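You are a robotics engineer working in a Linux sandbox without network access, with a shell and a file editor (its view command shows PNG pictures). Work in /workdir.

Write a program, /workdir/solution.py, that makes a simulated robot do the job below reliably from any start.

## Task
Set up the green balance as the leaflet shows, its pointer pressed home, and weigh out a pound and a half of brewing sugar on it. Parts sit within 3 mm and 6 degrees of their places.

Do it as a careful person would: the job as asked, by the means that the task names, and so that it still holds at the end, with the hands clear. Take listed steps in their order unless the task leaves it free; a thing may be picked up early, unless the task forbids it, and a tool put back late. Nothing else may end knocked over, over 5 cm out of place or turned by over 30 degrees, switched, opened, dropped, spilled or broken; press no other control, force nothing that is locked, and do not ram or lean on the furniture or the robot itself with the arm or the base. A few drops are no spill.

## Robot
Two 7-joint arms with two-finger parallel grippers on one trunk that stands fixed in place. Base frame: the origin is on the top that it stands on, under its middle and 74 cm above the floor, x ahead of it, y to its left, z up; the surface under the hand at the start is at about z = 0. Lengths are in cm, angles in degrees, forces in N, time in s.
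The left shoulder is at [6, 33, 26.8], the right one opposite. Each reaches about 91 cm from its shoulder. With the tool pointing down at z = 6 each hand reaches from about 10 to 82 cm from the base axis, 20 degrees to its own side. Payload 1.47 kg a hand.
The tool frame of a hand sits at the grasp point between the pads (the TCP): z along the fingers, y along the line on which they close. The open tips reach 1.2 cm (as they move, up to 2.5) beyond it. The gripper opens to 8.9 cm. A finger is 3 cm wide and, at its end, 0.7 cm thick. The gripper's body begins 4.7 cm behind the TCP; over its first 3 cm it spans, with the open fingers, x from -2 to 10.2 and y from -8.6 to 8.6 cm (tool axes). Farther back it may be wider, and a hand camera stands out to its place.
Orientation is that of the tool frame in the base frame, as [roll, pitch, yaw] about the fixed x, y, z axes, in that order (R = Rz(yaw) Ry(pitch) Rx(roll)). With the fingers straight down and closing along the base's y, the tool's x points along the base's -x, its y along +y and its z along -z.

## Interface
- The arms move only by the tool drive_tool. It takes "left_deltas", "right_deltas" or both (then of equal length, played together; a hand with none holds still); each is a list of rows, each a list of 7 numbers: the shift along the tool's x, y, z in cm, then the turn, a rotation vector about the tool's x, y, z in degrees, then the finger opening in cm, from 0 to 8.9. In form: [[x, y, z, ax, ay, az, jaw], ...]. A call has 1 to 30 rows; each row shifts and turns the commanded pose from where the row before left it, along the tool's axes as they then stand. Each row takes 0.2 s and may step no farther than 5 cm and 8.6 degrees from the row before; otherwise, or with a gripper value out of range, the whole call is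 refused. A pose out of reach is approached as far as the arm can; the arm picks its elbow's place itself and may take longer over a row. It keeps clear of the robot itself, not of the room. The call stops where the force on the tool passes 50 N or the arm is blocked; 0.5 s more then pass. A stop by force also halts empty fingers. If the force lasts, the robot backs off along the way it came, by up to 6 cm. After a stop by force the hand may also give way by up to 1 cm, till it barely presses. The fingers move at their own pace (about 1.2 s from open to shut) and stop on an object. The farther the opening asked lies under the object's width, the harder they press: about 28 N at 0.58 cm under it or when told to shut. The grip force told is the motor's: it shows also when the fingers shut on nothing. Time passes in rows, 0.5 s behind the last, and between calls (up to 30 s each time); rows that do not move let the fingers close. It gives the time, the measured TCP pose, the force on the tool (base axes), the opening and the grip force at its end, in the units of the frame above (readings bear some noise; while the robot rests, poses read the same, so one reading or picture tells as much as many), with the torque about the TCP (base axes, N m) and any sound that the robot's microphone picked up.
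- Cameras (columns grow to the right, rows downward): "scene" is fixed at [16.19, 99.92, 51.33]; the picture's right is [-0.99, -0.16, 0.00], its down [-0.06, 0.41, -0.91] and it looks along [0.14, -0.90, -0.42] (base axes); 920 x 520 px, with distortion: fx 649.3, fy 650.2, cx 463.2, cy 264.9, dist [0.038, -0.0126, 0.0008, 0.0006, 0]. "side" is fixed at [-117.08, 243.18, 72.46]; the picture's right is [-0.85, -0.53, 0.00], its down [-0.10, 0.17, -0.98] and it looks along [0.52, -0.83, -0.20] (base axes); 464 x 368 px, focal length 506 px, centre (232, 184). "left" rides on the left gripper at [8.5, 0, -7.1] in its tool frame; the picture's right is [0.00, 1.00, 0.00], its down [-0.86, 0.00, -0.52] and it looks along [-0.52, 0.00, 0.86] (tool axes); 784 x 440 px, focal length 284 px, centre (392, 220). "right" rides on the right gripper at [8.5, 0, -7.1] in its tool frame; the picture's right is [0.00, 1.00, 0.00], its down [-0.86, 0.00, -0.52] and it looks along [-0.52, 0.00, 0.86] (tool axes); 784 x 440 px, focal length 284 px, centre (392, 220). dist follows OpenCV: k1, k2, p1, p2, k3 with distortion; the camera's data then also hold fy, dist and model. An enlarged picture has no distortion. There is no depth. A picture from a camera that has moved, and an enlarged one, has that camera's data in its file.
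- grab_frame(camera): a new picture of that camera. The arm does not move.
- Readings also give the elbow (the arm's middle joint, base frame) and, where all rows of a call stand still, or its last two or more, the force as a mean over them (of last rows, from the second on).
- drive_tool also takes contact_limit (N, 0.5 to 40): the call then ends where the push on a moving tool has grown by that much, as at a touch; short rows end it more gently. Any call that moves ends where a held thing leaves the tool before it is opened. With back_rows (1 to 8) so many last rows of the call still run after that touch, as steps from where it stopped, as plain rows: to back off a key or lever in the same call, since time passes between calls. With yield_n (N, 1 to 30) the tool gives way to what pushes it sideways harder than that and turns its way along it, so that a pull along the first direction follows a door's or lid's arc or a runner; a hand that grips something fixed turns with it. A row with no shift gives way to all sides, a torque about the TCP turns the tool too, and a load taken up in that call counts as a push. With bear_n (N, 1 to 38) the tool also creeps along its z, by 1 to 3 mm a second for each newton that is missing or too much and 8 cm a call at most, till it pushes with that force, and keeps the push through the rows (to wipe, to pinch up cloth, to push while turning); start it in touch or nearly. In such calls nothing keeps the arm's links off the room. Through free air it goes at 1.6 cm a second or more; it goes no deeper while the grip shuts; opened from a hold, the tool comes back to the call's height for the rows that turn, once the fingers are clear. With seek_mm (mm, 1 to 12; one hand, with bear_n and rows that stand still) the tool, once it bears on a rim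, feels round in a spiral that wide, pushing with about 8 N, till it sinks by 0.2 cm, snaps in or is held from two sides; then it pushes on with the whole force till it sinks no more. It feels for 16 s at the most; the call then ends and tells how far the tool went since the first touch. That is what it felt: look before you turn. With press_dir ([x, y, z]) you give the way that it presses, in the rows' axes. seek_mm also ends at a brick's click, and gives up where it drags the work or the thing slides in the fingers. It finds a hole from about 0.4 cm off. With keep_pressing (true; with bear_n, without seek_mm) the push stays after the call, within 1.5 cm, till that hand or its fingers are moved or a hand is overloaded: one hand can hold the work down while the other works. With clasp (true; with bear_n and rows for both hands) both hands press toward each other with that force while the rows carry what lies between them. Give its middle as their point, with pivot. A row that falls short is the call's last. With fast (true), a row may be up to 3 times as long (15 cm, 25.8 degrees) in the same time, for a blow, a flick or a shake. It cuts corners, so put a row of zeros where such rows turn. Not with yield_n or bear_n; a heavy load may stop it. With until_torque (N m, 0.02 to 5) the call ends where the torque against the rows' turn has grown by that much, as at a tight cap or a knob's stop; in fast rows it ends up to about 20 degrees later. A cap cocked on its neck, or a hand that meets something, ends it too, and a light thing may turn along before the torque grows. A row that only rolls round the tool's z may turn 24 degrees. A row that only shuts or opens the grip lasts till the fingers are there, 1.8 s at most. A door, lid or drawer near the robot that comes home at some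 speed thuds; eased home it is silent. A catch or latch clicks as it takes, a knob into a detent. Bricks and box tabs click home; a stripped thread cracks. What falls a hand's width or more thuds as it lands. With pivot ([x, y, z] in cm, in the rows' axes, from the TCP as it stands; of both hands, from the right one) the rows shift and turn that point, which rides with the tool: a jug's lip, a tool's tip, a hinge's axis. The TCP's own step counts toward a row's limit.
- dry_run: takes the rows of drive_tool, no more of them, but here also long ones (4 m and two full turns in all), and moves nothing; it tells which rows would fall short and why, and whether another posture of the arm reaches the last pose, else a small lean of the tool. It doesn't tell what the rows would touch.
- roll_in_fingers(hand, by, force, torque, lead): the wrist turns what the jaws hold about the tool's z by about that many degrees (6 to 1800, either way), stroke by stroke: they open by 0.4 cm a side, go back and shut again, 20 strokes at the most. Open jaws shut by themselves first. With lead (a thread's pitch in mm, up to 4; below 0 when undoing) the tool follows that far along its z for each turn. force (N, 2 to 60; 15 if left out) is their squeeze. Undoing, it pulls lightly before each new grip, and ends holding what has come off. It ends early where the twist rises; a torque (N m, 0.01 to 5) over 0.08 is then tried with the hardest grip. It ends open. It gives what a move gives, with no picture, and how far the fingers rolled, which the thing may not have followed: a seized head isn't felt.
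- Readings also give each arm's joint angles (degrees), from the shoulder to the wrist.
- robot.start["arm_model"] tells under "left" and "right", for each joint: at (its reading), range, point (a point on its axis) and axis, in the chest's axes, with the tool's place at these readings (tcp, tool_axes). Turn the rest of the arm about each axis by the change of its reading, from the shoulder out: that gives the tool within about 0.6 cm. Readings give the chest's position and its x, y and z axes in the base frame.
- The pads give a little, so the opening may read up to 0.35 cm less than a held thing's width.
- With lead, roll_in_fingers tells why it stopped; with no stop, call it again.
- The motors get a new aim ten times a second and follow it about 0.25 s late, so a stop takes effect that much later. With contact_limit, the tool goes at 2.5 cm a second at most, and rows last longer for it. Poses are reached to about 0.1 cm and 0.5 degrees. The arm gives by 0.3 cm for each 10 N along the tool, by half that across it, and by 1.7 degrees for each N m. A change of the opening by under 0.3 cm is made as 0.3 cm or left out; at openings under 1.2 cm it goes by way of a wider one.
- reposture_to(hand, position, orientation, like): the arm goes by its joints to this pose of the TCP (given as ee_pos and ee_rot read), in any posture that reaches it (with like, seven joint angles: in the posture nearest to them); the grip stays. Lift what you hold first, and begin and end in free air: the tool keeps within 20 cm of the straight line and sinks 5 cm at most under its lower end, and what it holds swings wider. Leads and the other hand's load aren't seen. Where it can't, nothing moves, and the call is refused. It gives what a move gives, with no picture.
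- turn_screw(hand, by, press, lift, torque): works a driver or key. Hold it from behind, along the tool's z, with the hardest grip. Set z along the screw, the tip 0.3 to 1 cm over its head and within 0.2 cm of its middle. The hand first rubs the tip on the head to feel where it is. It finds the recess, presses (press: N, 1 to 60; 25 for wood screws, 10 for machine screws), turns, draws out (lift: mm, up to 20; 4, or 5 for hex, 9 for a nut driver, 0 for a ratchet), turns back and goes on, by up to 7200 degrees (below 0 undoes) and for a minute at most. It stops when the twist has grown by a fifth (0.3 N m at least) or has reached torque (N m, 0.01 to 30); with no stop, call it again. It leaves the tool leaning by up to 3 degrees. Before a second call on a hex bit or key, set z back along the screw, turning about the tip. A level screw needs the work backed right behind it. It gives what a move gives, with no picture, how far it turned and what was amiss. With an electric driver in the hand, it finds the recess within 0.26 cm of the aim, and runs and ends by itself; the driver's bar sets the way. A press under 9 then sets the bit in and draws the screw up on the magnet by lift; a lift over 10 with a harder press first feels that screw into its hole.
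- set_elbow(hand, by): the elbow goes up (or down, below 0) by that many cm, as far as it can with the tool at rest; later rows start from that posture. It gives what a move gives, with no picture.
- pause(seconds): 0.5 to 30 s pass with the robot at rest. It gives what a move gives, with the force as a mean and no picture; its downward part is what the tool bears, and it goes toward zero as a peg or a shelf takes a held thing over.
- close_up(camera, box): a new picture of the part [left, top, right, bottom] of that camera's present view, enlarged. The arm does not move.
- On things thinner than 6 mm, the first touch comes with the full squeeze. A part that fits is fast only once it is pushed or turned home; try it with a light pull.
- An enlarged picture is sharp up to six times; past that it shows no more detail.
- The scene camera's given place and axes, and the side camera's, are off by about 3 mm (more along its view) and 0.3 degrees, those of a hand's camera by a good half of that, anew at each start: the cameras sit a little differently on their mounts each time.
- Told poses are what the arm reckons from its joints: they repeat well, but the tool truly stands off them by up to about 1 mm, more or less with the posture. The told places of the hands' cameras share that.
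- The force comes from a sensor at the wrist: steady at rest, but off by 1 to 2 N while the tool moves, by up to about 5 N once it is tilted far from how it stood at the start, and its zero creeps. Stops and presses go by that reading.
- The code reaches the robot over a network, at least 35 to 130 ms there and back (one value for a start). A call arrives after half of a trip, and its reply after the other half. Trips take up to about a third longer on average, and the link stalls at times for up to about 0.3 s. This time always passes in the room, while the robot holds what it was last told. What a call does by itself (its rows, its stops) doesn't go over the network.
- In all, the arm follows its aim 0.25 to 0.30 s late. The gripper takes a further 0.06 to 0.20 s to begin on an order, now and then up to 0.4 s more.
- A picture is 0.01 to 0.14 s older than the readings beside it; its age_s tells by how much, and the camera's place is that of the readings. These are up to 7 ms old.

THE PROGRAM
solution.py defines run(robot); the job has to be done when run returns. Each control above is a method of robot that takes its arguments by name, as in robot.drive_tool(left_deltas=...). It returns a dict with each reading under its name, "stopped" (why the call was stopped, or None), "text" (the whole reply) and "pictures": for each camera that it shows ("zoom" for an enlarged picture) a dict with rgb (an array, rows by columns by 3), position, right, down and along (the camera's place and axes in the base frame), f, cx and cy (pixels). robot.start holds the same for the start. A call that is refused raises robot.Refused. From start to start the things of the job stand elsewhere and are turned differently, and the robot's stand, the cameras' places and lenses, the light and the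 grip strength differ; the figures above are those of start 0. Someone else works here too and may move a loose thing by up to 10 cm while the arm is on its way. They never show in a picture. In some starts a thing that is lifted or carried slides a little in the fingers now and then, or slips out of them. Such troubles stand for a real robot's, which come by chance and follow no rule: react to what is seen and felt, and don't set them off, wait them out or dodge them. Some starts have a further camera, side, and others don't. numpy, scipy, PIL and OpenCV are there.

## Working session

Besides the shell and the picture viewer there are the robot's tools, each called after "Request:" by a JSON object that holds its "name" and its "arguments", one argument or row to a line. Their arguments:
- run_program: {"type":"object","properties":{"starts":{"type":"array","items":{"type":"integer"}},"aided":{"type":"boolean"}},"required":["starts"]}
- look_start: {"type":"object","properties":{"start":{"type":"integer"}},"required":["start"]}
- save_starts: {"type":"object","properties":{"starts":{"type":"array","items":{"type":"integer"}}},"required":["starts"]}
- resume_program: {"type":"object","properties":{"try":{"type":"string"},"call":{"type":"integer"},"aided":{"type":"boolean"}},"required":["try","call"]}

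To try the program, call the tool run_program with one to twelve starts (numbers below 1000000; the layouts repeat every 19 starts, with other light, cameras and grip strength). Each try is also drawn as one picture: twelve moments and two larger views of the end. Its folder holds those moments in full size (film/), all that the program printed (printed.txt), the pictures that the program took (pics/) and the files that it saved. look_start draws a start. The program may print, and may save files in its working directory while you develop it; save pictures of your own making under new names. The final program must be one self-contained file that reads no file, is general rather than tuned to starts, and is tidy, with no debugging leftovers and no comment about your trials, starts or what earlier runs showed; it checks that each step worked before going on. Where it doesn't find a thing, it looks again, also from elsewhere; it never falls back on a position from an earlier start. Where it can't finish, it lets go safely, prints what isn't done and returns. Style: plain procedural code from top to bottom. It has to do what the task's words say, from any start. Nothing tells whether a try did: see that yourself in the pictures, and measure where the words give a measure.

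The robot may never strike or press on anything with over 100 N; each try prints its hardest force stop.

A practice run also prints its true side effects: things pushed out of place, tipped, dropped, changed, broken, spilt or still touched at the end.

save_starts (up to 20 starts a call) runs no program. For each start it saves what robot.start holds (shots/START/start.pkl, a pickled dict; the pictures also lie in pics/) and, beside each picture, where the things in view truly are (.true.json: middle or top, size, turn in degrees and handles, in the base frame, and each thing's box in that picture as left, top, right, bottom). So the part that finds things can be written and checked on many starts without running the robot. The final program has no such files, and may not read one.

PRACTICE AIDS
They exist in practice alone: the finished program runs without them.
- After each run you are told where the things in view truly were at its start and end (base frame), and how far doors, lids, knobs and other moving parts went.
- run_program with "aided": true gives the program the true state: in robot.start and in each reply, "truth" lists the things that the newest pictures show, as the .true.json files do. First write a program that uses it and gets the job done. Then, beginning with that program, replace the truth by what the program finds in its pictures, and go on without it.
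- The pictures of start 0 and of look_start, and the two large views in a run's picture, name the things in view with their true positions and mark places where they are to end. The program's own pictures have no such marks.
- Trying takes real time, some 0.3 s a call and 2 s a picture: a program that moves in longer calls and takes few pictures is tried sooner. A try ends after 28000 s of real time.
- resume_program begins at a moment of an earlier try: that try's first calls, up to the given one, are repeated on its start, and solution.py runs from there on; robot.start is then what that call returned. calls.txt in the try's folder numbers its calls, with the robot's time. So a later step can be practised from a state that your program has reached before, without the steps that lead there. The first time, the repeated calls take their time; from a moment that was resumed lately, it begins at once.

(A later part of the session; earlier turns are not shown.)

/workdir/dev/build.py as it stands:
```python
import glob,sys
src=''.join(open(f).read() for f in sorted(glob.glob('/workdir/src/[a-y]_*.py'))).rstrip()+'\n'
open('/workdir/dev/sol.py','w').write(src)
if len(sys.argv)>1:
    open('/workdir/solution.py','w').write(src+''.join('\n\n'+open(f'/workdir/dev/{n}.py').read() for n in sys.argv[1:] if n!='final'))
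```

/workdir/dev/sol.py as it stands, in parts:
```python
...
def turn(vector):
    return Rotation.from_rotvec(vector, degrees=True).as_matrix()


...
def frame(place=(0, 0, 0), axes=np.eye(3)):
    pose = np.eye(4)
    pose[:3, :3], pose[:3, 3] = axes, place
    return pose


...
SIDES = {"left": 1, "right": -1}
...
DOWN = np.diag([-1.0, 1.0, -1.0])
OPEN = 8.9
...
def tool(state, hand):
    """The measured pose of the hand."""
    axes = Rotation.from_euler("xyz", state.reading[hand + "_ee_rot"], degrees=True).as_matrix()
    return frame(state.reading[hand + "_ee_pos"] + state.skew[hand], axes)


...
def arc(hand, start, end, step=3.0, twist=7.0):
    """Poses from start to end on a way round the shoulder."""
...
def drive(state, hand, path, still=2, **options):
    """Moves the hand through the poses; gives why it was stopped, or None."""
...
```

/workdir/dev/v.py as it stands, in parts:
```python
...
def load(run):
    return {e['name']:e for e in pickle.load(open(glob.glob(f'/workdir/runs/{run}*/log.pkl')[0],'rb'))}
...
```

```bash
cd /workdir; cut -c1-230 runs/009_start23/log.txt | uniq -c | cut -c5- | head -64; ls -la runs/009_start23 | head -20; du -sh runs/009_start23
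```

```text
  1 [4] balance True [30.8   4.91  0.  ] 0.42 0.42 0.42 {'left': array([1.  , 1.  , 1.01]), 'right': array([0.9 , 1.  , 1.05])}
  1 [18] cal right [ 0.03 -0.03 -0.21] [ 0.14  0.   -0.06] skew [ 0.28 -0.1  -0.  ] yaw -0.04 0.54
  1 [31] cal left [ 0.05 -0.1  -0.47] [-0.03  0.08  0.22] skew [ 0.27 -0.12 -0.  ] yaw 0.03 0.56
  1 [31] walls [array([-1. , -0. ,  0. , 41.5]), array([-0. ,  1. ,  0. , 63.5])]
  1 [31]  search pan [ 26.25 -29.73   2.31] tilt 3 yaw 84 sup [0.55 0.54 0.34]  6s
  1 [31]  search first pack o [ 38.88 -30.96   6.84] tilt 1 yaw -174 sup [0.71 0.54 0.49]  5s
  1 [31]  search second pack  [ 38.85 -31.     6.82] tilt 2 yaw -175 sup [0.79 0.54 0.49]  4s
  1 [31]  search third pack o [ 38.84 -30.99   6.83] tilt 2 yaw -175 sup [0.79 0.78 0.54]  4s
  1 [31]  search pack of gran [47.8  -7.11  5.7 ] tilt 0 yaw 1 sup [0.58 0.39 0.24]  3s
  1 [31]  search weight dish [22.7  28.94  1.73] tilt 0 yaw -145 sup [0.83 0.83 0.26]  3s
  1 [31]  search one-pound we [29.02 40.43  2.15] tilt 0 yaw -77 sup [0.84 0.36 0.28]  5s
  1 [31]  search half-pound w [41.33 39.47  1.9 ] tilt 0 yaw -79 sup [0.82 0.47 0.46]  5s
  1 [31]  search quarter-poun [47.33 23.94  1.75] tilt 0 yaw -19 sup [0.87 0.76 0.35]  5s
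  1 [31]  search scale plate [45.87 12.41  3.85] tilt 90 yaw -90 sup [0.83 0.81 0.35]  5s
  1 [31]  search pointer [50.63  8.98  1.63] tilt 90 yaw -44 sup [0.65 0.34 0.  ]  2s
  1 [37]  search scale plate [45.81 12.4   3.78] tilt 90 yaw -90 sup [0.88 0.88 0.87] err [ 0.31 -0.1  -0.02] true tilt 0 yaw -90.0 3s
  1 [39]  plan scale plate 0s left cost 3.0 w 0.4 open 2.6 pick [45.8   9.84  5.53] lean 40@-90 cam 90 place [33.59  6.64 13.88] lean 50@90 cam 90 goal [33.6   4.91  8.4 ] in [0. 0. 4.] up [0. 0. 4.]
  1 [45]  pick True 0.87 [0.01 0.03 0.  ] w 0.39 25.8
  1 [48]  hold 0.61 0.52 0.78 0.78 shift [ 0.02  0.02 -0.06] [ 0.2 -1.  -0. ] err [ 0.31 -0.15  0.08] true tilt 90 yaw -99.0 lag [-0.    0.   -0.06]
  1 [50]    STOP left [33.35, 6.61, 14.15] F [-0.6, -1.2, 1.2] w 0.39 stopped in row 17 (left hand): the force on the to  
  1 [50]  lower short 0.27 of 1.20 F [-0.6, -1.2, 1.2] off [ 0.05 -0.05]
  1 [59]  seat_error 4.43 0.63 0.57 0.71 0.78 [ 0.08  0.01 -1.77] [33.68  4.92  9.53] tilt 1 yaw -0 err [ 0.38 -0.08 -1.87] true tilt 90 yaw 179.0
  1 [65]  search scale plate [33.74  4.98  9.59] tilt 3 yaw -0 sup [0.75 0.74 0.16] err [ 0.44 -0.02 -1.81] true tilt 90 yaw 179.0 1s
  1 [67]  plan scale plate 2s left cost 1.3 w 0.4 open 2.6 pick [33.63  4.93 12.96] lean 2@180 cam -90 place [33.6   5.01 14.67] lean 3@90 cam -90 goal [33.6   4.91  8.4 ] in [0. 0. 4.] up [ 4. -4.  1.]
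  1 [72]    STOP left [33.25, 4.83, 13.28] F [-3.1, -0.4, -1.9] w 0.39 stopped in row 3 (left hand): the force on the too  
  1 [72]  pick True 0.77 [-0.01  0.    0.  ] w 0.39 25.7
  1 [75]  hold 0.59 0.54 0.57 0.56 shift [ 0.12 -0.03 -0.22] [ 0.4 -0.2  0.8] err [ 0.35 -0.22 -1.69] true tilt 93 yaw 112.0 lag [0.07 0.08 0.18]
  1 [77]  lower short 0.13 of 1.20 F [-0.2, 0.3, 0.1] off [0.12 0.06]
  1 [85]  seat_error 0.72 0.62 0.57 0.70 0.68 [ 0.17  0.05 -0.13] [33.77  4.96 11.17] tilt 2 yaw -0 err [ 0.37 -0.04 -0.23] true tilt 90 yaw 0.0
  1 [85] == scale plate True t=191
  1 [91]  search pointer [50.38  8.79  1.63] tilt 90 yaw -45 sup [0.86 0.86 0.43] err [ 0.28 -0.11  0.03] true tilt 89 yaw -137.0 1s
  1 [93]    dry: right hand would fall short: row 4, 5, 6, 7, 8, 9, 10, 11 (row 4: the arm would meet the other arm; short by 8.6 cm and 8.0 degree
  1 [93]  plan pointer 2s None
  1 [94]  plan pointer 2s left cost 3.6 w 1.4 open 2.4 pick [49.63  9.53  3.95] lean 0@-135 cam -45 place [57.83 36.92  3.05] lean 0@-90 cam 180 goal [59.58 36.92  0.73] in [0. 0. 4.] up [0. 0. 4.]
  1 [95]  plan pointer 5s left cost 5.2 w 1.4 open 3.6 pick [56.95 36.92  2.69] lean 60@-180 cam -0 place [29.82  3.22 10.73] lean 30@-120 cam -120 goal [30.8   4.91  8.1 ] in [0. 0. 4.] up [0. 0. 4.]
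  1 [98]    FELL SHORT left [49.99  9.42  4.42] lean 1@175 cam -45 time: 219.1 left_ee_pos: [49.72, 9.54, 4.42] left_ee_rot: [-179.4, -0.7, -45.3] left_force: [0.0, 0.0, 0.2] left_mean force: [0.06, -0.05, 0.15] left_
  1 [99]  pick False 0.78 [-0.01 -0.02  0.  ] w 2.42 0.1
  1 [105]  search pointer [50.37  8.79  1.63] tilt 90 yaw -45 sup [0.86 0.86 0.43] err [ 0.27 -0.11  0.03] true tilt 89 yaw -137.0 1s
  1 [107]    dry: right hand would fall short: row 4, 5, 6, 7, 8 (row 4: the arm would meet the other arm; short by 8.5 cm and 8.0 degrees; another 
  1 [107]  plan pointer 2s None
  1 [108]  plan pointer 1s left cost 3.6 w 1.4 open 2.4 pick [49.63  9.53  3.95] lean 0@-135 cam -45 place [57.83 36.92  3.05] lean 0@-90 cam -180 goal [59.58 36.92  0.73] in [0. 0. 4.] up [0. 0. 4.]
  1 [109]  plan pointer 3s left cost 5.2 w 1.4 open 3.6 pick [56.95 36.92  2.69] lean 60@-180 cam -0 place [29.82  3.22 10.73] lean 30@-120 cam -120 goal [30.8   4.91  8.1 ] in [0. 0. 4.] up [0. 0. 4.]
  1 [114]  pick True 0.78 [-0.02 -0.03  0.  ] w 1.36 16.3
  1 [117]  hold 0.00 0.00 0.82 0.82 shift [-0.12  0.03 -0.02] [0.  1.8 0.2] err [ 0.42 -0.06 -0.04] true tilt 89 yaw 88.0 lag [ 0.02 -0.11  0.01]
  1 [119]  lower short -0.01 of 0.00 F [-0.2, 0.2, 0.0] off [-0.   -0.06]
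  1 [127]  search pointer [56.74 36.84  0.73] tilt 90 yaw 180 sup [0.88 0.88 0.26] err [ 0.34 -0.06  0.03] true tilt 89 yaw 88.0 1s
  1 [129]  plan pointer 3s left cost 5.2 w 1.4 open 3.6 pick [56.91 36.84  2.69] lean 60@180 cam -0 place [29.82  3.22 10.73] lean 30@-120 cam -120 goal [30.8   4.91  8.1 ] in [0. 0. 4.] up [0. 0. 4.]
  1 [135]  pick True 0.80 [-0.07 -0.04  0.  ] w 1.36 18.0
  1 [139]  hold 0.47 0.55 0.80 0.80 shift [-0.2   0.03  0.07] [ 0.4 -1.  -0.2] err [ 0.41  0.01 -0.03] true tilt 1 yaw -94.0 lag [-0.07  0.   -0.07]
  1 [141]  lower short -0.05 of 0.50 F [3.0, 1.5, 1.0] off [0.01 0.08]
  1 [149]  seat_error 0.48 0.61 0.55 0.65 0.72 [-0.   -0.01  0.19] [30.79  4.9  10.34] tilt 0 yaw 0 err [ 0.29 -0.1   0.14] true tilt 0 yaw -106.0
  1 [149] == pointer True t=327
  1 [153]     left [30.54, 4.96, 11.5] F [-3.6, 2.1, 12.4] w 0.97  snap 12
  1 [153]    FELL SHORT left [30.81  4.84 11.5 ] lean 0@-135 cam 180 time: 338.1 left_ee_pos: [30.54, 4.96, 11.5] left_ee_rot: [179.8, 0.2, 179.8] left_force: [-3.6, 2.1, 12.4] left_mean force: [-2.54, 1.39, 9.87] left_
  1 [156] == press True
  1 [157]    FELL SHORT left [29.71 43.69 30.8 ] lean 20@36 cam -144 time: 347.1 left_ee_pos: [29.44, 43.81, 30.8] left_ee_rot: [-179.7, -20.4, -144.5] left_force: [-0.5, -0.4, 0.4] left_mean force: [-0.97, -0.08, 0.4] 
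  1 [162]  search weight dish [22.67 28.9   1.73] tilt 0 yaw -134 sup [0.62 0.62 0.62] err [ 0.27 -0.1  -0.07] true tilt 0 yaw -156.0 2s
  1 [164]  plan weight dish 9s left cost 0.8 w 0.6 open 2.8 pick [26.9  29.78  4.58] lean 20@-74 cam 106 place [35.04 15.71 12.63] lean 20@-75 cam 105 goal [30.79 14.91  8.9 ] in [0. 0. 4.] up [0. 0. 4.]
  1 [170]  pick True 0.75 [-0.01 -0.04  0.  ] w 0.39 25.5
  1 [173]  hold 0.64 0.50 0.29 0.53 shift [-0.18  0.13  0.61] [-4.8 -2.1 -1.9] err [ 0.3  -0.03 -0.07] true tilt 8 yaw -157.0 lag [-0.   -0.04 -0.2 ]
  1 [176]  lower short -0.20 of 6.50 F [-0.1, 0.4, -1.4] off [0.07 0.06]
  1 [185]  seat_error 0.30 0.46 0.44 0.52 0.79 [ 0.03 -0.07  0.09] [30.82 14.84  9.17] tilt 0 yaw 1 err [ 0.22 -0.06  0.07] true tilt 0 yaw -157.0
  1 [185] == weight dish True t=415
  1 [192]  search pan [ 26.22 -29.64   2.4 ] tilt 0 yaw -95 sup [0.75 0.71 0.7 ] err [ 0.22 -0.14  0.  ] true tilt 0 yaw 175.0 3s
total 67940
drwxr-xr-x  4 agent agent     4096 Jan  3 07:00 .
drwxr-xr-x 27 agent agent     4096 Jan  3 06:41 ..
-rw-r--r--  1 agent agent     8142 Jan  1  1970 calls.txt
drwxr-xr-x  2 agent agent     4096 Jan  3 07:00 film
-rw-r--r--  1 agent agent  1443709 Jan  1  1970 film.png
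-rw-r--r--  1 agent agent    21468 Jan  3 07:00 log.txt
drwxr-xr-x  2 agent agent    12288 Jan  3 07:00 pics
-rw-r--r--  1 agent agent       96 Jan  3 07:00 printed.txt
-rw-r--r--  1 agent agent 67980368 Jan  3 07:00 rec.pkl
-rw-r--r--  1 agent agent    71675 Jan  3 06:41 solution.py
133M	runs/009_start23
```

```bash
cd /workdir/dev; cat > rec.py <<'E'
import pickle,sys,numpy as np,cv2,glob
np.set_printoptions(precision=2,suppress=True,linewidth=200)
def rec(run): return pickle.load(open(f'/workdir/runs/{run}/rec.pkl','rb'))
E
python - <<'E'
from rec import *
s,c=rec('009_start30')
print(s.keys())
for h in ('left','right'):
  print(h,{k:(v if k!='joints' else None) for k,v in s['arm_model'][h].items()} if isinstance(s['arm_model'][h],dict) else s['arm_model'][h])
  if 'joints' in s['arm_model'][h]:
    for j in s['arm_model'][h]['joints']: print(j)
last=None
for i,(n,k,r) in enumerate(c[:150]):
    if n=='drive_tool' and 'left_deltas' in k and len(k['left_deltas'])>6:
        print(i,r['time'],r['left_ee_pos'],r['left_ee_rot'],'elb',r['left_elbow'],r['left_joint angles'])
E
```

```text
dict_keys(['stopped', 'text', 'time', 'left_ee_pos', 'left_ee_rot', 'left_force', 'left_ft_torque', 'left_width', 'left_gripper_force', 'left_joint angles', 'left_elbow', 'right_ee_pos', 'right_ee_rot', 'right_force', 'right_ft_torque', 'right_width', 'right_gripper_force', 'right_joint angles', 'right_elbow', 'chest position', 'chest axes', 'truth', 'arm_model'])
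left {'at': [62.52, -33.08, -24.47, 121.55, -13.01, 89.14, -138.08], 'range': [[-175.0, 175.0], [-116.0, 118.0], [-175.0, 175.0], [-3.0, 181.0], [-175.0, 175.0], [-95.0, 178.0], [-175.0, 175.0]], 'point': [[6.0, 33.0, 0.0], [6.0, 33.0, 0.0], [-1.38, 47.19, 24.55], [2.4, 44.64, 27.16], [29.16, 23.02, 34.19], [29.16, 23.02, 34.19], [34.82, 17.94, 24.49]], 'axis': [[0.0, 0.0, -1.0], [0.8872, 0.4614, 0.0], [0.2518, -0.4842, -0.8379], [0.6474, 0.7279, -0.2261], [-0.7448, 0.6671, 0.0152], [0.6672, 0.7449, -0.0009], [0.0007, 0.0006, 1.0]], 'slides': [False, False, False, False, False, False, False], 'tcp': [34.8, 17.93, 9.51], 'tool_axes': [[-1.0, -0.0012, 0.0007], [-0.0012, 1.0, -0.0006], [-0.0007, -0.0006, -1.0]]}
right {'at': [47.17, -17.48, -9.86, 114.43, -2.92, 82.81, -141.9], 'range': [[-175.0, 175.0], [-116.0, 118.0], [-175.0, 175.0], [-3.0, 181.0], [-175.0, 175.0], [-95.0, 178.0], [-175.0, 175.0]], 'point': [[6.0, -33.0, 0.0], [6.0, -33.0, 0.0], [0.02, -39.46, 27.95], [4.03, -36.45, 29.5], [31.77, -15.18, 32.9], [31.77, -15.18, 32.9], [37.74, -10.48, 23.2]], 'axis': [[0.0, 0.0, 1.0], [-0.7334, 0.6798, 0.0], [-0.2042, -0.2203, 0.9538], [-0.6116, 0.7895, 0.0514], [0.7804, 0.6127, -0.125], [-0.6175, 0.7866, 0.0008], [-0.0004, 0.0007, -1.0]], 'slides': [False, False, False, False, False, False, False], 'tcp': [37.73, -10.47, 8.22], 'tool_axes': [[-1.0, -0.0005, 0.0004], [-0.0005, 1.0, 0.0007], [-0.0004, 0.0007, -1.0]]}
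4 8.4 [35.6, 38.05, 27.06] [-160.0, -28.5, -160.1] elb [1.4, 44.61, 53.79] [47.0, -28.2, -61.2, 123.9, 1.6, 93.5, -161.1]
19 43.5 [27.5, 7.9, 19.53] [179.8, -10.1, -0.1] elb [-8.5, 34.3, 52.8] [17.0, -37.1, 35.1, 152.2, 16.3, 53.4, 38.3]
21 46.0 [27.41, -1.15, 31.57] [179.8, -10.1, -0.1] elb [-4.19, 31.7, 54.69] [12.4, -26.9, 41.1, 123.3, 10.1, 71.2, 48.5]
23 52.7 [33.63, 6.13, 19.52] [-179.9, -10.0, -170.2] elb [6.1, 32.31, 56.62] [34.1, -9.1, 5.7, 131.5, 9.5, 64.3, -135.1]
25 55.6 [48.2, 9.9, 36.37] [-179.9, -19.9, 179.8] elb [19.21, 26.9, 52.81] [25.2, 19.0, -1.4, 68.7, 8.9, 110.4, -154.6]
27 58.0 [34.14, 22.91, 36.34] [-179.9, -19.9, 179.8] elb [2.5, 34.81, 56.32] [20.7, -17.7, -4.5, 111.1, 4.4, 105.7, -163.1]
29 60.5 [46.66, 42.3, 36.35] [180.0, -20.0, -154.2] elb [14.28, 34.3, 55.3] [4.7, 6.6, -21.7, 85.5, 5.6, 108.1, -170.8]
31 93.1 [42.61, 23.72, 31.38] [-179.9, -20.0, -179.9] elb [9.69, 32.41, 56.3] [18.5, -3.0, -6.8, 104.4, 3.8, 98.1, -168.3]
33 95.6 [42.54, 1.13, 31.44] [-179.9, -20.0, -180.0] elb [16.8, 26.11, 53.7] [30.5, 15.4, 5.5, 82.4, 10.3, 98.4, -143.9]
41 116.7 [39.11, 27.45, 9.76] [179.9, -0.2, -140.0] elb [4.89, 34.1, 56.5] [17.3, -12.8, -8.1, 154.3, -2.7, 38.5, -128.4]
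43 120.8 [39.05, 27.51, 3.76] [179.9, -0.2, -139.4] elb [10.39, 32.39, 56.2] [17.8, -1.5, -8.5, 156.5, -0.4, 25.2, -129.8]
46 129.3 [46.53, 36.96, 5.74] [180.0, -0.2, -135.3] elb [14.5, 32.81, 55.28] [11.3, 6.5, -16.6, 141.6, 3.7, 32.3, -143.7]
50 133.7 [46.52, 36.98, 3.77] [180.0, -0.1, -135.3] elb [16.1, 32.51, 54.8] [10.8, 9.9, -15.8, 141.9, 5.7, 28.8, -145.1]
53 141.2 [42.61, 23.7, 31.33] [-179.9, -19.8, 179.9] elb [9.6, 32.5, 56.41] [20.8, -3.2, -8.9, 104.8, 3.6, 97.8, -168.3]
55 143.7 [42.54, 1.22, 31.36] [-179.9, -19.8, 179.9] elb [16.5, 26.0, 53.73] [32.3, 15.1, 3.3, 82.9, 10.7, 98.1, -144.5]
61 155.0 [47.39, 10.38, 31.41] [-150.5, -7.0, 20.9] elb [14.59, 22.0, 53.1] [62.3, 18.6, -28.4, 82.7, -13.4, 101.6, 56.0]
62 159.1 [45.56, 9.87, 11.53] [179.5, -40.1, 90.3] elb [14.0, 15.61, 49.59] [74.5, 31.3, -35.6, 104.5, -13.1, 76.0, 135.2]
64 163.2 [45.54, 9.94, 5.46] [179.5, -40.1, 90.3] elb [15.19, 13.51, 47.3] [72.5, 37.6, -33.3, 105.9, -10.9, 68.9, 136.7]
67 172.6 [33.24, 6.74, 17.03] [180.0, 49.8, 90.2] elb [9.89, 53.1, 48.38] [87.4, -46.9, -65.6, 165.6, 13.0, 15.3, 100.3]
71 178.7 [33.26, 6.43, 14.1] [-179.9, 48.3, 90.3] elb [12.5, 51.91, 48.81] [94.6, -44.5, -72.4, 165.7, 14.5, 10.1, 96.8]
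74 188.9 [33.77, 12.92, 31.48] [165.7, -15.8, -85.6] elb [20.39, 55.2, 40.4] [113.7, -68.5, -54.6, 125.1, -33.3, 91.8, -14.8]
75 192.8 [33.42, 16.19, 31.43] [179.8, -20.0, 179.8] elb [29.4, 49.59, 34.6] [136.4, -81.0, -52.2, 112.0, -41.3, 122.5, -89.6]
77 195.3 [33.33, -6.31, 31.36] [179.7, -20.0, 179.8] elb [32.9, 31.5, 39.52] [172.7, -68.0, -69.3, 85.2, -46.9, 111.4, -86.4]
81 200.4 [39.74, 26.2, 31.51] [179.8, -20.2, -179.0] elb [26.11, 53.51, 34.7] [126.1, -80.7, -52.9, 104.1, -45.9, 130.6, -105.6]
83 202.9 [39.7, 3.55, 31.43] [179.8, -19.9, 180.0] elb [32.7, 38.6, 38.79] [158.1, -70.0, -65.8, 88.4, -47.3, 117.0, -95.6]
89 216.3 [39.32, 14.82, 9.6] [-179.9, -59.9, -86.6] elb [6.7, 62.3, 21.61] [81.6, -97.1, -108.2, 152.9, -66.8, 40.5, -51.6]
91 220.4 [39.32, 14.83, 3.69] [-179.8, -59.9, -86.6] elb [7.3, 61.98, 20.31] [83.4, -98.0, -118.3, 149.2, -71.8, 36.5, -56.7]
94 231.8 [29.55, 3.45, 13.24] [179.9, 30.1, -120.5] elb [17.01, 30.0, 54.3] [168.3, -18.6, -99.4, 129.0, -41.7, 76.3, -28.0]
98 237.2 [29.42, 3.28, 10.82] [-179.0, 29.4, -120.4] elb [18.31, 29.6, 53.69] [171.8, -21.2, -103.3, 130.9, -45.4, 73.2, -24.5]
101 245.1 [30.68, 16.27, 31.47] [179.9, -20.0, 179.7] elb [26.19, 51.8, 37.91] [128.2, -74.0, -53.4, 117.7, -34.8, 115.2, -93.5]
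103 247.6 [30.59, -6.29, 31.4] [179.8, -20.0, 179.7] elb [31.11, 33.3, 42.78] [167.8, -59.9, -73.9, 91.3, -38.1, 103.6, -88.2]
107 252.7 [30.57, 5.08, 18.45] [179.8, 0.0, 179.9] elb [28.7, 47.4, 39.5] [137.3, -68.2, -67.5, 135.0, -59.0, 89.6, -83.5]
108 256.8 [30.59, 5.1, 12.51] [179.8, 0.0, 179.9] elb [29.31, 47.51, 38.3] [137.4, -69.5, -76.1, 139.4, -66.3, 83.3, -82.2]
110 261.2 [30.65, 4.97, 11.6] [179.9, 0.2, 179.9] elb [29.42, 47.4, 38.21] [137.5, -69.2, -77.7, 139.9, -67.6, 81.9, -82.0]
111 263.9 [30.63, 4.89, 11.51] [179.9, 0.2, 179.8] elb [29.41, 47.31, 38.31] [137.7, -69.1, -77.9, 139.9, -67.6, 81.7, -82.0]
115 273.7 [29.42, 44.77, 31.38] [179.8, -20.3, -141.7] elb [6.2, 62.5, 30.9] [83.3, -89.3, -45.0, 118.2, -37.8, 132.7, -93.7]
117 276.3 [30.64, 18.84, 31.38] [180.0, -20.2, 179.9] elb [24.29, 53.7, 37.9] [122.7, -74.2, -52.4, 119.6, -33.6, 116.0, -96.5]
123 296.9 [29.94, 28.78, 31.39] [-168.5, -11.3, 38.2] elb [-4.01, 47.9, 50.61] [51.3, -46.7, -16.7, 138.6, -25.3, 96.1, 79.4]
124 300.0 [27.97, 28.62, 10.56] [-179.7, -19.9, 74.4] elb [-4.41, 42.89, 52.92] [39.1, -38.7, -12.8, 171.2, -33.0, 57.0, 124.6]
126 304.1 [27.99, 28.55, 4.5] [-179.7, -19.9, 74.4] elb [1.39, 37.59, 55.81] [34.8, -22.5, -12.7, 173.6, -41.2, 39.1, 132.4]
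129 312.2 [34.58, 13.58, 20.32] [-179.8, -20.0, 75.0] elb [4.51, 34.89, 56.5] [47.2, -14.8, -2.1, 136.3, -18.8, 70.0, 128.5]
133 321.0 [34.68, 13.57, 12.49] [179.5, -20.4, 75.2] elb [7.09, 31.99, 56.51] [45.6, -7.3, -1.5, 143.1, -22.0, 56.1, 133.6]
134 323.1 [34.7, 13.61, 11.86] [179.5, -20.4, 75.2] elb [7.39, 31.79, 56.5] [45.5, -6.6, -1.5, 143.5, -22.3, 55.0, 134.0]
137 333.2 [32.2, 23.57, 31.23] [165.7, -1.7, -115.9] elb [7.29, 50.2, 51.0] [82.3, -42.2, -43.9, 125.3, -20.8, 100.8, -67.8]
138 336.1 [30.7, 26.31, 31.28] [179.8, -20.1, -179.8] elb [13.1, 56.81, 43.3] [97.3, -62.5, -51.0, 123.9, -26.9, 112.5, -118.4]
140 338.6 [30.69, 3.73, 31.34] [-179.9, -20.0, -179.9] elb [21.1, 42.01, 50.8] [132.9, -38.7, -69.4, 109.3, -17.0, 93.7, -109.1]
144 344.0 [35.44, 38.18, 26.92] [-160.0, -28.3, -159.7] elb [3.12, 60.41, 37.99] [74.0, -71.8, -65.3, 122.4, -26.4, 103.2, -124.6]
```

```bash
cd /workdir/dev; python - <<'E'
from rec import *
s,c=rec('009_start23')
for i in (94,95,96,97,98,153,154,155,156):
    n,k,r=c[i]; print(i,n,{a:(np.array(b).sum(0),len(b)) if 'deltas' in a else b for a,b in k.items()})
    if n=='drive_tool': print('    ',' | '.join(l for l in r['text'].split('\n') if not l.startswith(('right','chest')))[:600])
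s,c=rec('009_start25')
for i in (258,261,319):
    n,k,r=c[i]; print(i,n,{a:(np.array(b).sum(0),len(b)) if 'deltas' in a else b for a,b in k.items()})
    if n=='drive_tool': print('    ',' | '.join(l for l in r['text'].split('\n') if not l.startswith(('left','chest')))[:700])
E
tail -n +150 ../runs/009_start25/log.txt | cut -c1-200 | uniq -c | awk 'NR>66' | head -40
```

```text
94 dry_run {'left_deltas': (array([-17.18,  43.44, -11.37,  29.3 , -36.16, -46.67, 124.6 ]), 14)}
95 drive_tool {'left_deltas': (array([   0.81,    2.75,   22.15,   14.51,   -5.96, -135.35,   64.8 ]), 27)}
     time: 215.1 | left_ee_pos: [49.55, 9.5, 10.42] | left_ee_rot: [-179.3, -0.7, -44.8] | left_force: [-0.1, 0.2, 0.2] | left_mean force: [0.43, -0.01, -0.45] | left_ft_torque: [-0.03, -0.04, 0.0] | left_width: 2.42 | left_gripper_force: 0.2 | left_joint angles: [144.6, -34.6, -110.2, 119.4, -41.6, 54.3, 12.5] | left_elbow: [23.6, 39.51, 49.9] | left joints allow a turn about the tool's z of: [200.0, -180.0]
96 close_up {'camera': 'left', 'box': [227, 101, 560, 288]}
97 drive_tool {'left_deltas': (array([ 0.  ,  0.02,  6.  ,  0.  ,  0.  ,  0.3 , 31.2 ]), 13), 'contact_limit': 5}
     time: 219.1 | left_ee_pos: [49.72, 9.54, 4.42] | left_ee_rot: [-179.4, -0.7, -45.3] | left_force: [0.0, 0.0, 0.2] | left_mean force: [0.06, -0.05, 0.15] | left_ft_torque: [0.0, -0.03, 0.0] | left_width: 2.42 | left_gripper_force: 0.1 | left_joint angles: [150.8, -40.6, -118.8, 119.9, -49.7, 48.9, 16.7] | left_elbow: [26.61, 39.2, 47.38] | left joints allow a turn about the tool's z of: [200.0, -170.0]
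98 drive_tool {'left_deltas': (array([-0.3 ,  0.18, -3.53, -0.6 , -0.7 , -0.35, 14.4 ]), 6)}
     time: 221.0 | left_ee_pos: [49.26, 9.61, 7.96] | left_ee_rot: [-180.0, -0.1, -44.9] | left_force: [0.1, 0.1, -0.2] | left_mean force: [-0.09, 0.13, 0.05] | left_ft_torque: [-0.03, -0.01, 0.0] | left_width: 2.42 | left_gripper_force: 0.1 | left_joint angles: [146.5, -37.5, -112.9, 120.0, -44.6, 52.9, 14.2] | left_elbow: [24.9, 39.7, 48.8] | left joints allow a turn about the tool's z of: [200.0, -180.0]
153 drive_tool {'left_deltas': (array([-0. ,  0. , -0.6,  0. ,  0. , -0. ,  2.4]), 3)}
     time: 339.9 | left_ee_pos: [30.43, 5.05, 11.62] | left_ee_rot: [179.8, 0.1, 179.8] | left_force: [-0.2, 0.0, 0.4] | left_mean force: [-0.15, -0.27, 0.5] | left_ft_torque: [0.01, -0.06, -0.01] | left_width: 1.17 | left_gripper_force: 0.1 | left_joint angles: [8.0, -11.2, 41.2, 146.3, 10.5, 42.7, -139.3] | left_elbow: [3.69, 29.81, 56.3] | left joints allow a turn about the tool's z of: [40.0, -350.0]
154 drive_tool {'left_deltas': (array([ 0. ,  0. ,  0. ,  0. ,  0. , -0. ,  7.5]), 3)}
     time: 341.4 | left_ee_pos: [30.43, 5.05, 11.62] | left_ee_rot: [179.8, 0.1, 179.8] | left_force: [-0.2, 0.0, 0.4] | left_mean force: [-0.23, 0.0, 0.4] | left_ft_torque: [0.01, -0.05, -0.01] | left_width: 2.5 | left_gripper_force: 0.1 | left_joint angles: [8.0, -11.2, 41.2, 146.3, 10.5, 42.7, -139.3] | left_elbow: [3.69, 29.81, 56.3] | left joints allow a turn about the tool's z of: [40.0, -350.0]
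155 drive_tool {'left_deltas': (array([-0.02,  0.02, -6.  ,  0.  ,  0.  , -0.  , 15.  ]), 6)}
     time: 343.2 | left_ee_pos: [30.48, 5.12, 17.64] | left_ee_rot: [179.8, 0.1, 179.8] | left_force: [-0.1, 0.0, 0.1] | left_mean force: [-0.34, 0.26, 0.34] | left_ft_torque: [-0.01, -0.05, 0.0] | left_width: 2.5 | left_gripper_force: 0.1 | left_joint angles: [10.3, -19.1, 36.9, 141.3, 13.6, 54.9, -142.5] | left_elbow: [-0.1, 30.9, 55.9] | left joints allow a turn about the tool's z of: [40.0, -320.0]
156 drive_tool {'left_deltas': (array([ -9.42,  39.65, -15.13,   6.16,  18.98, -35.67, 142.4 ]), 16)}
     time: 347.1 | left_ee_pos: [29.44, 43.81, 30.8] | left_ee_rot: [-179.7, -20.4, -144.5] | left_force: [-0.5, -0.4, 0.4] | left_mean force: [-0.97, -0.08, 0.4] | left_ft_torque: [0.07, -0.12, 0.0] | left_width: 8.89 | left_gripper_force: 0.0 | left_joint angles: [-15.3, -26.1, -9.9, 126.7, 0.1, 99.0, -167.9] | left_elbow: [-2.2, 31.7, 55.4] | left joints allow a turn about the tool's z of: [10.0, -360.0]
258 drive_tool {'right_deltas': (array([  0.55,  29.14,   2.05, -12.71,   0.  ,  89.17,  21.25]), 25)}
     time: 513.9 | right_ee_pos: [44.3, -32.67, 9.67] | right_ee_rot: [-179.9, -9.8, -44.5] | right_force: [0.7, -0.1, 1.8] | right_ft_torque: [0.07, -0.02, -0.03] | right_width: 1.32 | right_gripper_force: 16.2 | right_joint angles: [-8.9, -7.1, 11.8, 151.2, -11.5, 29.5, 57.1] | right_elbow: [7.62, -32.2, 56.5] | right joints allow a turn about the tool's z of: [120.0, -230.0] | stops so far: 1, the hardest at 54 N | stopped in row 24 (right hand): the force on the tool passed its limit at 54 N (the readings are from after the stop); the commanded pose is now the measured one
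261 drive_tool {'right_deltas': (array([-0.79,  0.07,  3.9 , -0.12, -1.15,  0.79,  5.1 ]), 6)}
     time: 516.1 | right_ee_pos: [45.22, -32.81, 9.14] | right_ee_rot: [-173.8, -9.8, -45.9] | right_force: [-1.9, -3.0, 3.2] | right_ft_torque: [0.33, -0.18, 0.02] | right_width: 1.32 | right_gripper_force: 16.1 | right_joint angles: [-9.1, -6.4, 10.2, 153.6, -4.7, 21.6, 50.8] | right_elbow: [7.99, -32.4, 56.49] | right joints allow a turn about the tool's z of: [130.0, -230.0] | stops so far: 2, the hardest at 66 N | stopped in row 5 (right hand): the force on the tool passed its limit at 66 N (the readings are from after the stop); the commanded pose is now the measured one
319 drive_tool {'right_deltas': (array([-4.64, -0.  ,  3.81,  0.09, -0.  , -0.07, 46.8 ]), 13), 'contact_limit': 5}
     time: 594.2 | right_ee_pos: [41.97, -31.4, 9.71] | right_ee_rot: [-179.6, -49.6, -50.1] | right_force: [-0.7, 0.4, 0.9] | right_ft_torque: [0.07, -0.06, 0.05] | right_width: 3.63 | right_gripper_force: 0.7 | right_joint angles: [-22.1, -10.7, 45.3, 159.0, -76.8, 40.6, 140.1] | right_elbow: [5.69, -28.9, 56.28] | right joints allow a turn about the tool's z of: [100.0, -310.0] | stops so far: 6, the hardest at 66 N | stopped in row 1 (right hand): the force on the tool changed by as much as was asked; the commanded pose now lies on the row's line, as far along as the tool got
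      1 [320]    STOP right [41.97, -31.4, 9.71] F [-0.7, 0.4, 0.9] w 3.63 stopped in row 1 (right hand): the force on the to  
      1 [321]  pick False 0.78 [-0.04  0.05  0.  ] w 3.6 0.1
      1 [328]  search pointer [ 42.   -30.97   1.63] tilt 90 yaw 130 sup [0.91 0.9  0.3 ] err [0.3  0.23 0.03] true tilt 89 yaw -139.0 1s
      1 [330]  plan pointer 6s right cost 6.2 w 1.4 open 3.6 pick [ 42.27 -31.28   3.71] lean 50@130 cam -50 place [29.3  -3.25 10.64] lean 40@135 cam 135 goal [30.77 -4.72  8.25] in [0. 0. 4.] up [0. 0. 4.]
      1 [336]  pick True 0.79 [-0.05  0.08  0.  ] w 1.35 18.6
      1 [340]  hold 0.61 0.55 0.82 0.82 shift [-0.2   0.03 -0.01] [ 0.6  0.3 -0.5] err [0.35 0.19 0.07] true tilt 2 yaw 71.0 lag [ 0.16  0.1  -0.16]
      1 [342]    STOP right [29.15, -3.44, 10.75] F [-0.7, 0.1, 0.0] w 1.35 stopped in row 9 (right hand): the force on the to  
      1 [342]  lower short 0.25 of 0.35 F [-0.7, 0.1, 0.0] off [ 0.19 -0.01]
      1 [351]  seat_error 0.43 0.61 0.54 0.65 0.70 [-0.03  0.07  0.17] [30.74 -4.66 10.32] tilt 0 yaw 0 err [0.24 0.24 0.12] true tilt 0 yaw 84.0
      1 [351] == pointer True t=663
      1 [355]     left [30.53, -5.15, 11.6] F [-2.2, 2.1, 13.2] w 0.92   12
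      1 [355]    FELL SHORT left [30.77 -4.87 11.6 ] lean 0@127 cam 180 time: 674.3 left_ee_pos: [30.53, -5.15, 11.6] left_ee_rot: [-179.6, 0.3, 179.8] left_force: [-2.2, 2.1, 13.2] left_mean force: [-1.68, 1
      1 [356]     left [30.53, -5.16, 11.59] F [-4.1, 5.0, 19.7] w 0.92   20
      1 [357]     left [30.57, -5.17, 11.55] F [-6.0, 8.6, 29.6] w 0.89  snap 28
      1 [360]    FELL SHORT left [30.71 -4.74 16.74] lean 0@-135 cam 180 time: 685.3 left_ee_pos: [30.47, -5.02, 16.74] left_ee_rot: [179.9, 0.1, 179.8] left_force: [0.0, -0.4, 0.2] left_mean force: [0.02, -0
      1 [360] == press True
      1 [366]  search weight dish [46.73 28.69  1.73] tilt 0 yaw -37 sup [0.72 0.72 0.69] err [ 0.33  0.29 -0.07] true tilt 0 yaw -174.0 2s
      1 [367]  plan weight dish 11s None
      1 [368]  plan weight dish 1s left cost 0.0 w 0.6 open 2.8 pick [48.41 24.72  3.93] lean 0@-67 cam -157 place [46.96 25.53  3.93] lean 0@30 cam -150 goal [44.8  29.27  0.85] in [0. 0. 4.] up [0. 0. 4.]
      1 [373]  pick True 0.57 [-0.03  0.11  0.  ] w 0.56 27.4
      1 [374]    STOP left [46.81, 25.24, 5.8] F [0.5, -0.7, 0.0] w 0.0 stopped in row 11 (left hand): the held thing left  
      1 [376]  put_down FAILED
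      1 [382]  search weight dish [44.99 29.18  1.73] tilt 0 yaw -160 sup [0.81 0.81 0.15] err [ 0.29  0.28 -0.07] true tilt 0 yaw -171.0 2s
      1 [388]  search weight dish [44.99 29.18  1.9 ] tilt 0 yaw -133 sup [0.8  0.8  0.71] err [0.29 0.28 0.1 ] true tilt 0 yaw -171.0 2s
      1 [389]  plan weight dish 11s None
      1 [390]  plan weight dish 1s left cost 0.0 w 0.6 open 2.8 pick [49.29 29.3   4.11] lean 0@2 cam 92 place [49.11 29.27  3.93] lean 0@-90 cam 90 goal [44.8  29.27  0.85] in [0. 0. 4.] up [0. 0. 4.]
      1 [396]  pick True 0.59 [-0.04  0.07  0.  ] w 0.56 27.3
      1 [399]  hold 0.00 0.69 0.61 0.60 shift [-0.01 -0.04  0.23] [1.4 0.2 0. ] err [ 0.17  0.26 -0.12] true tilt 0 yaw -172.0 lag [ 0.01  0.02 -0.11]
      1 [401]  lower short -0.07 of 0.00 F [0.0, -0.2, 0.4] off [ 0.06 -0.03]
      1 [410]  search weight dish [44.96 29.26  1.99] tilt 178 yaw 177 sup [0.69 0.67 0.66] err [0.26 0.26 0.19] true tilt 0 yaw -172.0 2s
      4 [411]  plan weight dish 0s None
      3 [411]  plan weight dish 8s None
      1 [417]  search weight dish [44.97 29.27  1.97] tilt 177 yaw 157 sup [0.7 0.7 0.7] err [0.27 0.27 0.17] true tilt 0 yaw -172.0 2s
      4 [418]  plan weight dish 0s None
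      3 [418]  plan weight dish 7s None
      1 [424]  search weight dish [44.96 29.26  1.97] tilt 178 yaw 161 sup [0.71 0.7  0.7 ] err [0.26 0.26 0.17] true tilt 0 yaw -172.0 1s
      4 [425]  plan weight dish 0s None
      1 [425]  plan weight dish 8s None
      1 [425]  plan weight dish 10s None
      1 [425]  plan weight dish 8s None
```

```bash
cd /workdir; cat > dev/x_elbow.py <<'E'
def run(robot):
    np.set_printoptions(precision=2, suppress=True, linewidth=200)
    state = SimpleNamespace(robot=robot, reading=robot.start, opening={hand: OPEN for hand in SIDES}, skew={hand: np.zeros(3) for hand in SIDES})
    state.aim = {hand: tool(state, hand) for hand in SIDES}
    f=open('log.txt','w')
    def show(t,h='left',full=False):
        r=state.reading; print(t,r['time'],r[h+'_ee_pos'],r[h+'_ee_rot'],'elb',r[h+'_elbow'],r[h+'_joint angles'],r['stopped'],[l for l in r['text'].split('\n') if not l.startswith(('left_','right_','chest','time','right j'))] if full else '',file=f,flush=True)
    def P(p,yaw,lean=0*X): return frame(p,turn(lean)@turn(yaw*Z)@DOWN)
    def go(p,h='left'): drive(state,h,arc(h,state.aim[h],p,4.5,8))
    def call(n,**k):
        try: state.reading=getattr(robot,n)(**k); show(n+str({a:b for a,b in k.items() if a in('by','like')}),k.get('hand','left'),True)
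        except robot.Refused as e: print('REFUSED',n,e,file=f)
    go(P([30,-35,30],0),'right')
    go(P([35,15,28],0));show('home')
    call('drive_tool',left_deltas=[[0,0,0,0,0,-23,8.9]]*12); state.aim['left']=tool(state,'left')
    call('drive_tool',left_deltas=[[0,0,0,0,0,23,8.9]]*12); state.aim['left']=tool(state,'left')
    go(P([45,10,28],270,40*X));show('lean')
    call('set_elbow',hand='left',by=30)
    go(P([33,7,28],270,-50*X));show('lean2')
    call('set_elbow',hand='left',by=30)
    go(P([35,15,28],0));show('home')
    call('set_elbow',hand='left',by=30)
    call('set_elbow',hand='left',by=30)
    call('set_elbow',hand='left',by=2)
    def rp(p,like=None,h='left'):
        call('reposture_to',hand=h,position=p[:3,3].tolist(),orientation=Rotation.from_matrix(p[:3,:3]).as_euler('xyz',degrees=True).tolist(),**({'like':like} if like else {})); state.aim[h]=p
    rp(P([35,15,28],0),[32,0,0,120,0,80,-148])
    rp(P([45,10,28],270,40*X),[30,0,0,120,0,80,120])
    rp(P([33,7,28],270,-50*X),[44,0,0,120,0,80,134])
    rp(P([35,15,28],0),[32,0,0,120,0,80,-148])
    rp(P([35,45,28],40),[-22,0,0,120,0,80,-162])
    rp(P([40,0,22],180,60*Y),[44,0,0,120,0,80,44])
    rp(P([40,0,22],0,-60*Y),[44,0,0,120,0,80,-136])
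    rp(P([40,15,22],90,60*X),[30,0,0,120,0,80,-60])
    rp(P([35,15,28],0),[32,0,0,120,0,80,-148])
    call('drive_tool',left_deltas=[[0,0,0,0,0,0,8.9]]*3)
E
python dev/build.py x_elbow
```

```text
(no output)
```

Request:
{"name": "run_program", "arguments": {
  "starts": [30],
  "aided": true
}}

```text
start 30: the program ran to its end; ended at 71 s after 24 calls; force stops 0; side effects: none; picture: runs/010_start30/film.png
truly, at the start (base frame, cm): scale plate middle [45.5, 12.5, 3.8], turned -90.0 degrees; round weight dish middle [24.0, 30.1, 1.8], turned -18.0 degrees; long brass pan middle [30.5, -16.5, 2.4], turned -90.0 degrees; one-pound weight middle [39.0, 27.5, 2.1], turned -90.0 degrees; half-pound weight middle [35.3, 43.1, 1.9], turned 62.0 degrees; half-pound brewing sugar pack middle [50.7, -29.4, 6.8], turned 134.0 degrees; half-pound brewing sugar pack middle [27.4, -25.4, 6.8], turned 105.0 degrees; half-pound brewing sugar pack middle [47.5, -16.5, 6.8], turned -90.0 degrees; red pointer middle [39.6, 14.9, 1.6], turned 95.0 degrees; weight spike middle [30.5, 15.0, 8.8], turned to 0.0 degrees (shut -5.0, open 5.0); pan cradle middle [30.5, -5.0, 8.5], turned to 0.0 degrees (shut -5.0, open 5.0); half-pound granulated sugar pack middle [47.5, -7.0, 5.7], turned -90.0 degrees; balance beam middle [30.5, 5.0, 6.7], turned to 0.0 degrees (shut -4.0, open 4.0); kitchen balance middle [30.5, 5.0, 5.3], turned -90.0 degrees; quarter-pound weight middle [47.0, 24.0, 1.8], turned -90.0 degrees; grey work board middle [35.5, 5.0, 1.1], turned -90.0 degrees
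truly, at the end (base frame, cm): scale plate middle [45.5, 12.5, 3.8], turned -90.0 degrees; round weight dish middle [24.0, 30.1, 1.8], turned -18.0 degrees; long brass pan middle [30.5, -16.5, 2.4], turned -90.0 degrees; one-pound weight middle [39.0, 27.5, 2.1], turned -90.0 degrees; half-pound weight middle [35.3, 43.1, 1.9], turned 62.0 degrees; half-pound brewing sugar pack middle [50.7, -29.4, 6.8], turned 134.0 degrees; half-pound brewing sugar pack middle [27.4, -25.4, 6.8], turned 105.0 degrees; half-pound brewing sugar pack middle [47.5, -16.5, 6.8], turned -90.0 degrees; red pointer middle [39.6, 14.9, 1.6], turned 95.0 degrees; weight spike middle [30.5, 15.0, 8.8], turned to 0.0 degrees (shut -5.0, open 5.0); balance beam middle [30.5, 5.0, 6.7], turned to 0.0 degrees (shut -4.0, open 4.0); kitchen balance middle [30.5, 5.0, 5.3], turned -90.0 degrees; pan cradle middle [30.5, -5.0, 8.5], turned to 0.0 degrees (shut -5.0, open 5.0); grey work board middle [35.5, 5.0, 1.1], turned -90.0 degrees; quarter-pound weight middle [47.0, 24.0, 1.8], turned -90.0 degrees; half-pound granulated sugar pack middle [47.5, -7.0, 5.7], turned -90.0 degrees
truly, parts that move: weight spike turns from -5 (shut) to 5 (open) degrees: 0 at the start, 0 to 0 on the way, 0 at the end; pan cradle turns from -5 (shut) to 5 (open) degrees: 0 at the start, 0 to 0 on the way, 0 at the end; balance beam turns from -4 (shut) to 4 (open) degrees: 0 at the start, 0 to 0 on the way, 0 at the end
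```

```bash
cd /workdir; cut -c1-420 runs/010_start30/log.txt
```

```text
home 4.0 [34.94, 15.0, 28.01] [180.0, 0.0, -179.9] elb [3.2, 43.52, 54.5] [62.9, -30.1, -25.3, 133.5, -12.8, 74.6, -135.8] None 
drive_tool{} 7.1 [34.98, 14.99, 28.0] [-180.0, 0.3, 96.2] elb [-3.7, 33.0, 54.91] [9.7, -28.4, 18.1, 133.7, 9.1, 73.6, 119.4] None ["left joints allow a turn about the tool's z of: [360.0, -90.0]"]
drive_tool{} 10.2 [34.94, 14.92, 27.97] [-179.8, 0.0, 179.8] elb [3.19, 43.5, 54.5] [63.3, -30.2, -25.6, 133.6, -12.9, 74.4, -135.9] None ["left joints allow a turn about the tool's z of: [100.0, -360.0]"]
lean 19.8 [45.07, 10.07, 27.98] [-179.7, -40.2, 90.1] elb [14.8, 22.6, 53.28] [53.6, 17.1, -9.7, 90.7, -25.3, 101.4, 135.3] None 
set_elbow{'by': 30} 20.7 [45.07, 10.08, 27.97] [-179.7, -40.2, 90.1] elb [14.69, 22.62, 53.3] [53.6, 17.1, -9.7, 90.7, -25.3, 101.4, 135.2] None ['left hand out of reach, approached as far as the arm can: row 1']
lean2 24.2 [33.08, 7.07, 27.95] [179.9, 49.7, 90.1] elb [-0.4, 48.89, 51.1] [59.1, -43.6, -31.0, 156.3, 33.2, 39.4, 98.9] None 
set_elbow{'by': 30} 25.8 [33.09, 7.04, 27.99] [179.9, 49.6, 90.1] elb [-5.91, 37.99, 53.61] [22.5, -35.9, -0.3, 153.1, 57.6, 56.2, 81.2] None ['left hand out of reach, approached as far as the arm can: row 1']
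home 35.6 [35.01, 15.04, 28.01] [-180.0, 0.1, -179.8] elb [2.98, 43.2, 54.59] [61.7, -29.8, -24.4, 133.5, -12.4, 74.4, -136.2] None 
set_elbow{'by': 30} 36.8 [35.03, 15.05, 28.01] [179.9, 0.0, -179.7] elb [1.01, 40.71, 55.1] [48.9, -27.7, -14.2, 133.7, -6.9, 73.4, -141.4] None ['left hand out of reach, approached as far as the arm can: row 1']
set_elbow{'by': 30} 37.7 [35.03, 15.05, 28.03] [-180.0, 0.1, -179.7] elb [1.01, 40.71, 55.1] [49.0, -27.7, -14.2, 133.7, -6.9, 73.4, -141.4] None ['left hand out of reach, approached as far as the arm can: row 1']
set_elbow{'by': 2} 38.7 [35.03, 15.05, 28.03] [179.9, 0.1, -179.7] elb [1.01, 40.71, 55.1] [49.0, -27.7, -14.2, 133.7, -6.9, 73.4, -141.4] None []
reposture_to{'like': [32, 0, 0, 120, 0, 80, -148]} 39.6 [35.01, 15.04, 28.02] [-180.0, 0.0, -179.7] elb [0.8, 40.4, 55.09] [47.4, -27.6, -12.9, 133.7, -6.3, 73.3, -142.0] None []
reposture_to{'like': [30, 0, 0, 120, 0, 80, 120]} 45.9 [45.0, 9.97, 28.04] [-179.7, -40.0, 89.9] elb [14.1, 22.12, 53.31] [60.0, 17.3, -17.2, 91.0, -23.6, 100.5, 133.8] None []
reposture_to{'like': [44, 0, 0, 120, 0, 80, 134]} 48.0 [32.98, 7.05, 27.94] [-179.9, 50.0, 89.9] elb [-1.49, 47.01, 52.0] [53.5, -41.2, -26.2, 155.6, 39.5, 42.3, 93.9] None []
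reposture_to{'like': [32, 0, 0, 120, 0, 80, -148]} 53.5 [35.01, 14.98, 27.99] [-179.9, -0.2, -179.8] elb [0.99, 40.71, 55.11] [48.9, -27.6, -14.2, 133.6, -6.6, 73.4, -141.6] None []
reposture_to{'like': [-22, 0, 0, 120, 0, 80, -162]} 56.1 [35.02, 44.93, 28.0] [179.9, -0.1, -139.9] elb [-6.49, 35.3, 53.72] [2.4, -34.6, -19.5, 137.5, -11.3, 76.0, -151.0] None []
reposture_to{'like': [44, 0, 0, 120, 0, 80, 44]} 61.7 [40.02, 0.05, 22.04] [-179.6, 59.9, 0.3] elb [30.89, 26.71, 41.81] [6.6, 51.6, 40.0, 64.5, 10.7, 117.7, 48.6] None []
reposture_to{'like': [44, 0, 0, 120, 0, 80, -136]} 64.7 [39.99, 0.02, 22.02] [179.9, 59.9, 179.9] elb [-4.4, 25.6, 53.7] [-13.3, -27.7, 67.5, 145.0, -67.0, 25.6, -62.8] None []
reposture_to{'like': [30, 0, 0, 120, 0, 80, -60]} 67.1 [39.97, 15.03, 22.04] [179.7, 59.8, -90.3] elb [14.21, 21.29, 52.9] [58.2, 18.5, -8.7, 106.4, -33.3, 104.1, -34.7] None []
reposture_to{'like': [32, 0, 0, 120, 0, 80, -148]} 70.1 [35.0, 15.0, 27.94] [180.0, 0.0, 179.8] elb [0.89, 40.5, 55.11] [48.0, -27.5, -13.4, 133.8, -6.4, 73.2, -142.3] None []
drive_tool{} 71.4 [35.01, 14.98, 27.95] [179.9, 0.0, 179.8] elb [0.92, 40.51, 55.2] [48.0, -27.4, -13.4, 133.7, -6.4, 73.3, -142.2] None ["left joints allow a turn about the tool's z of: [100.0, -360.0]"]
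```

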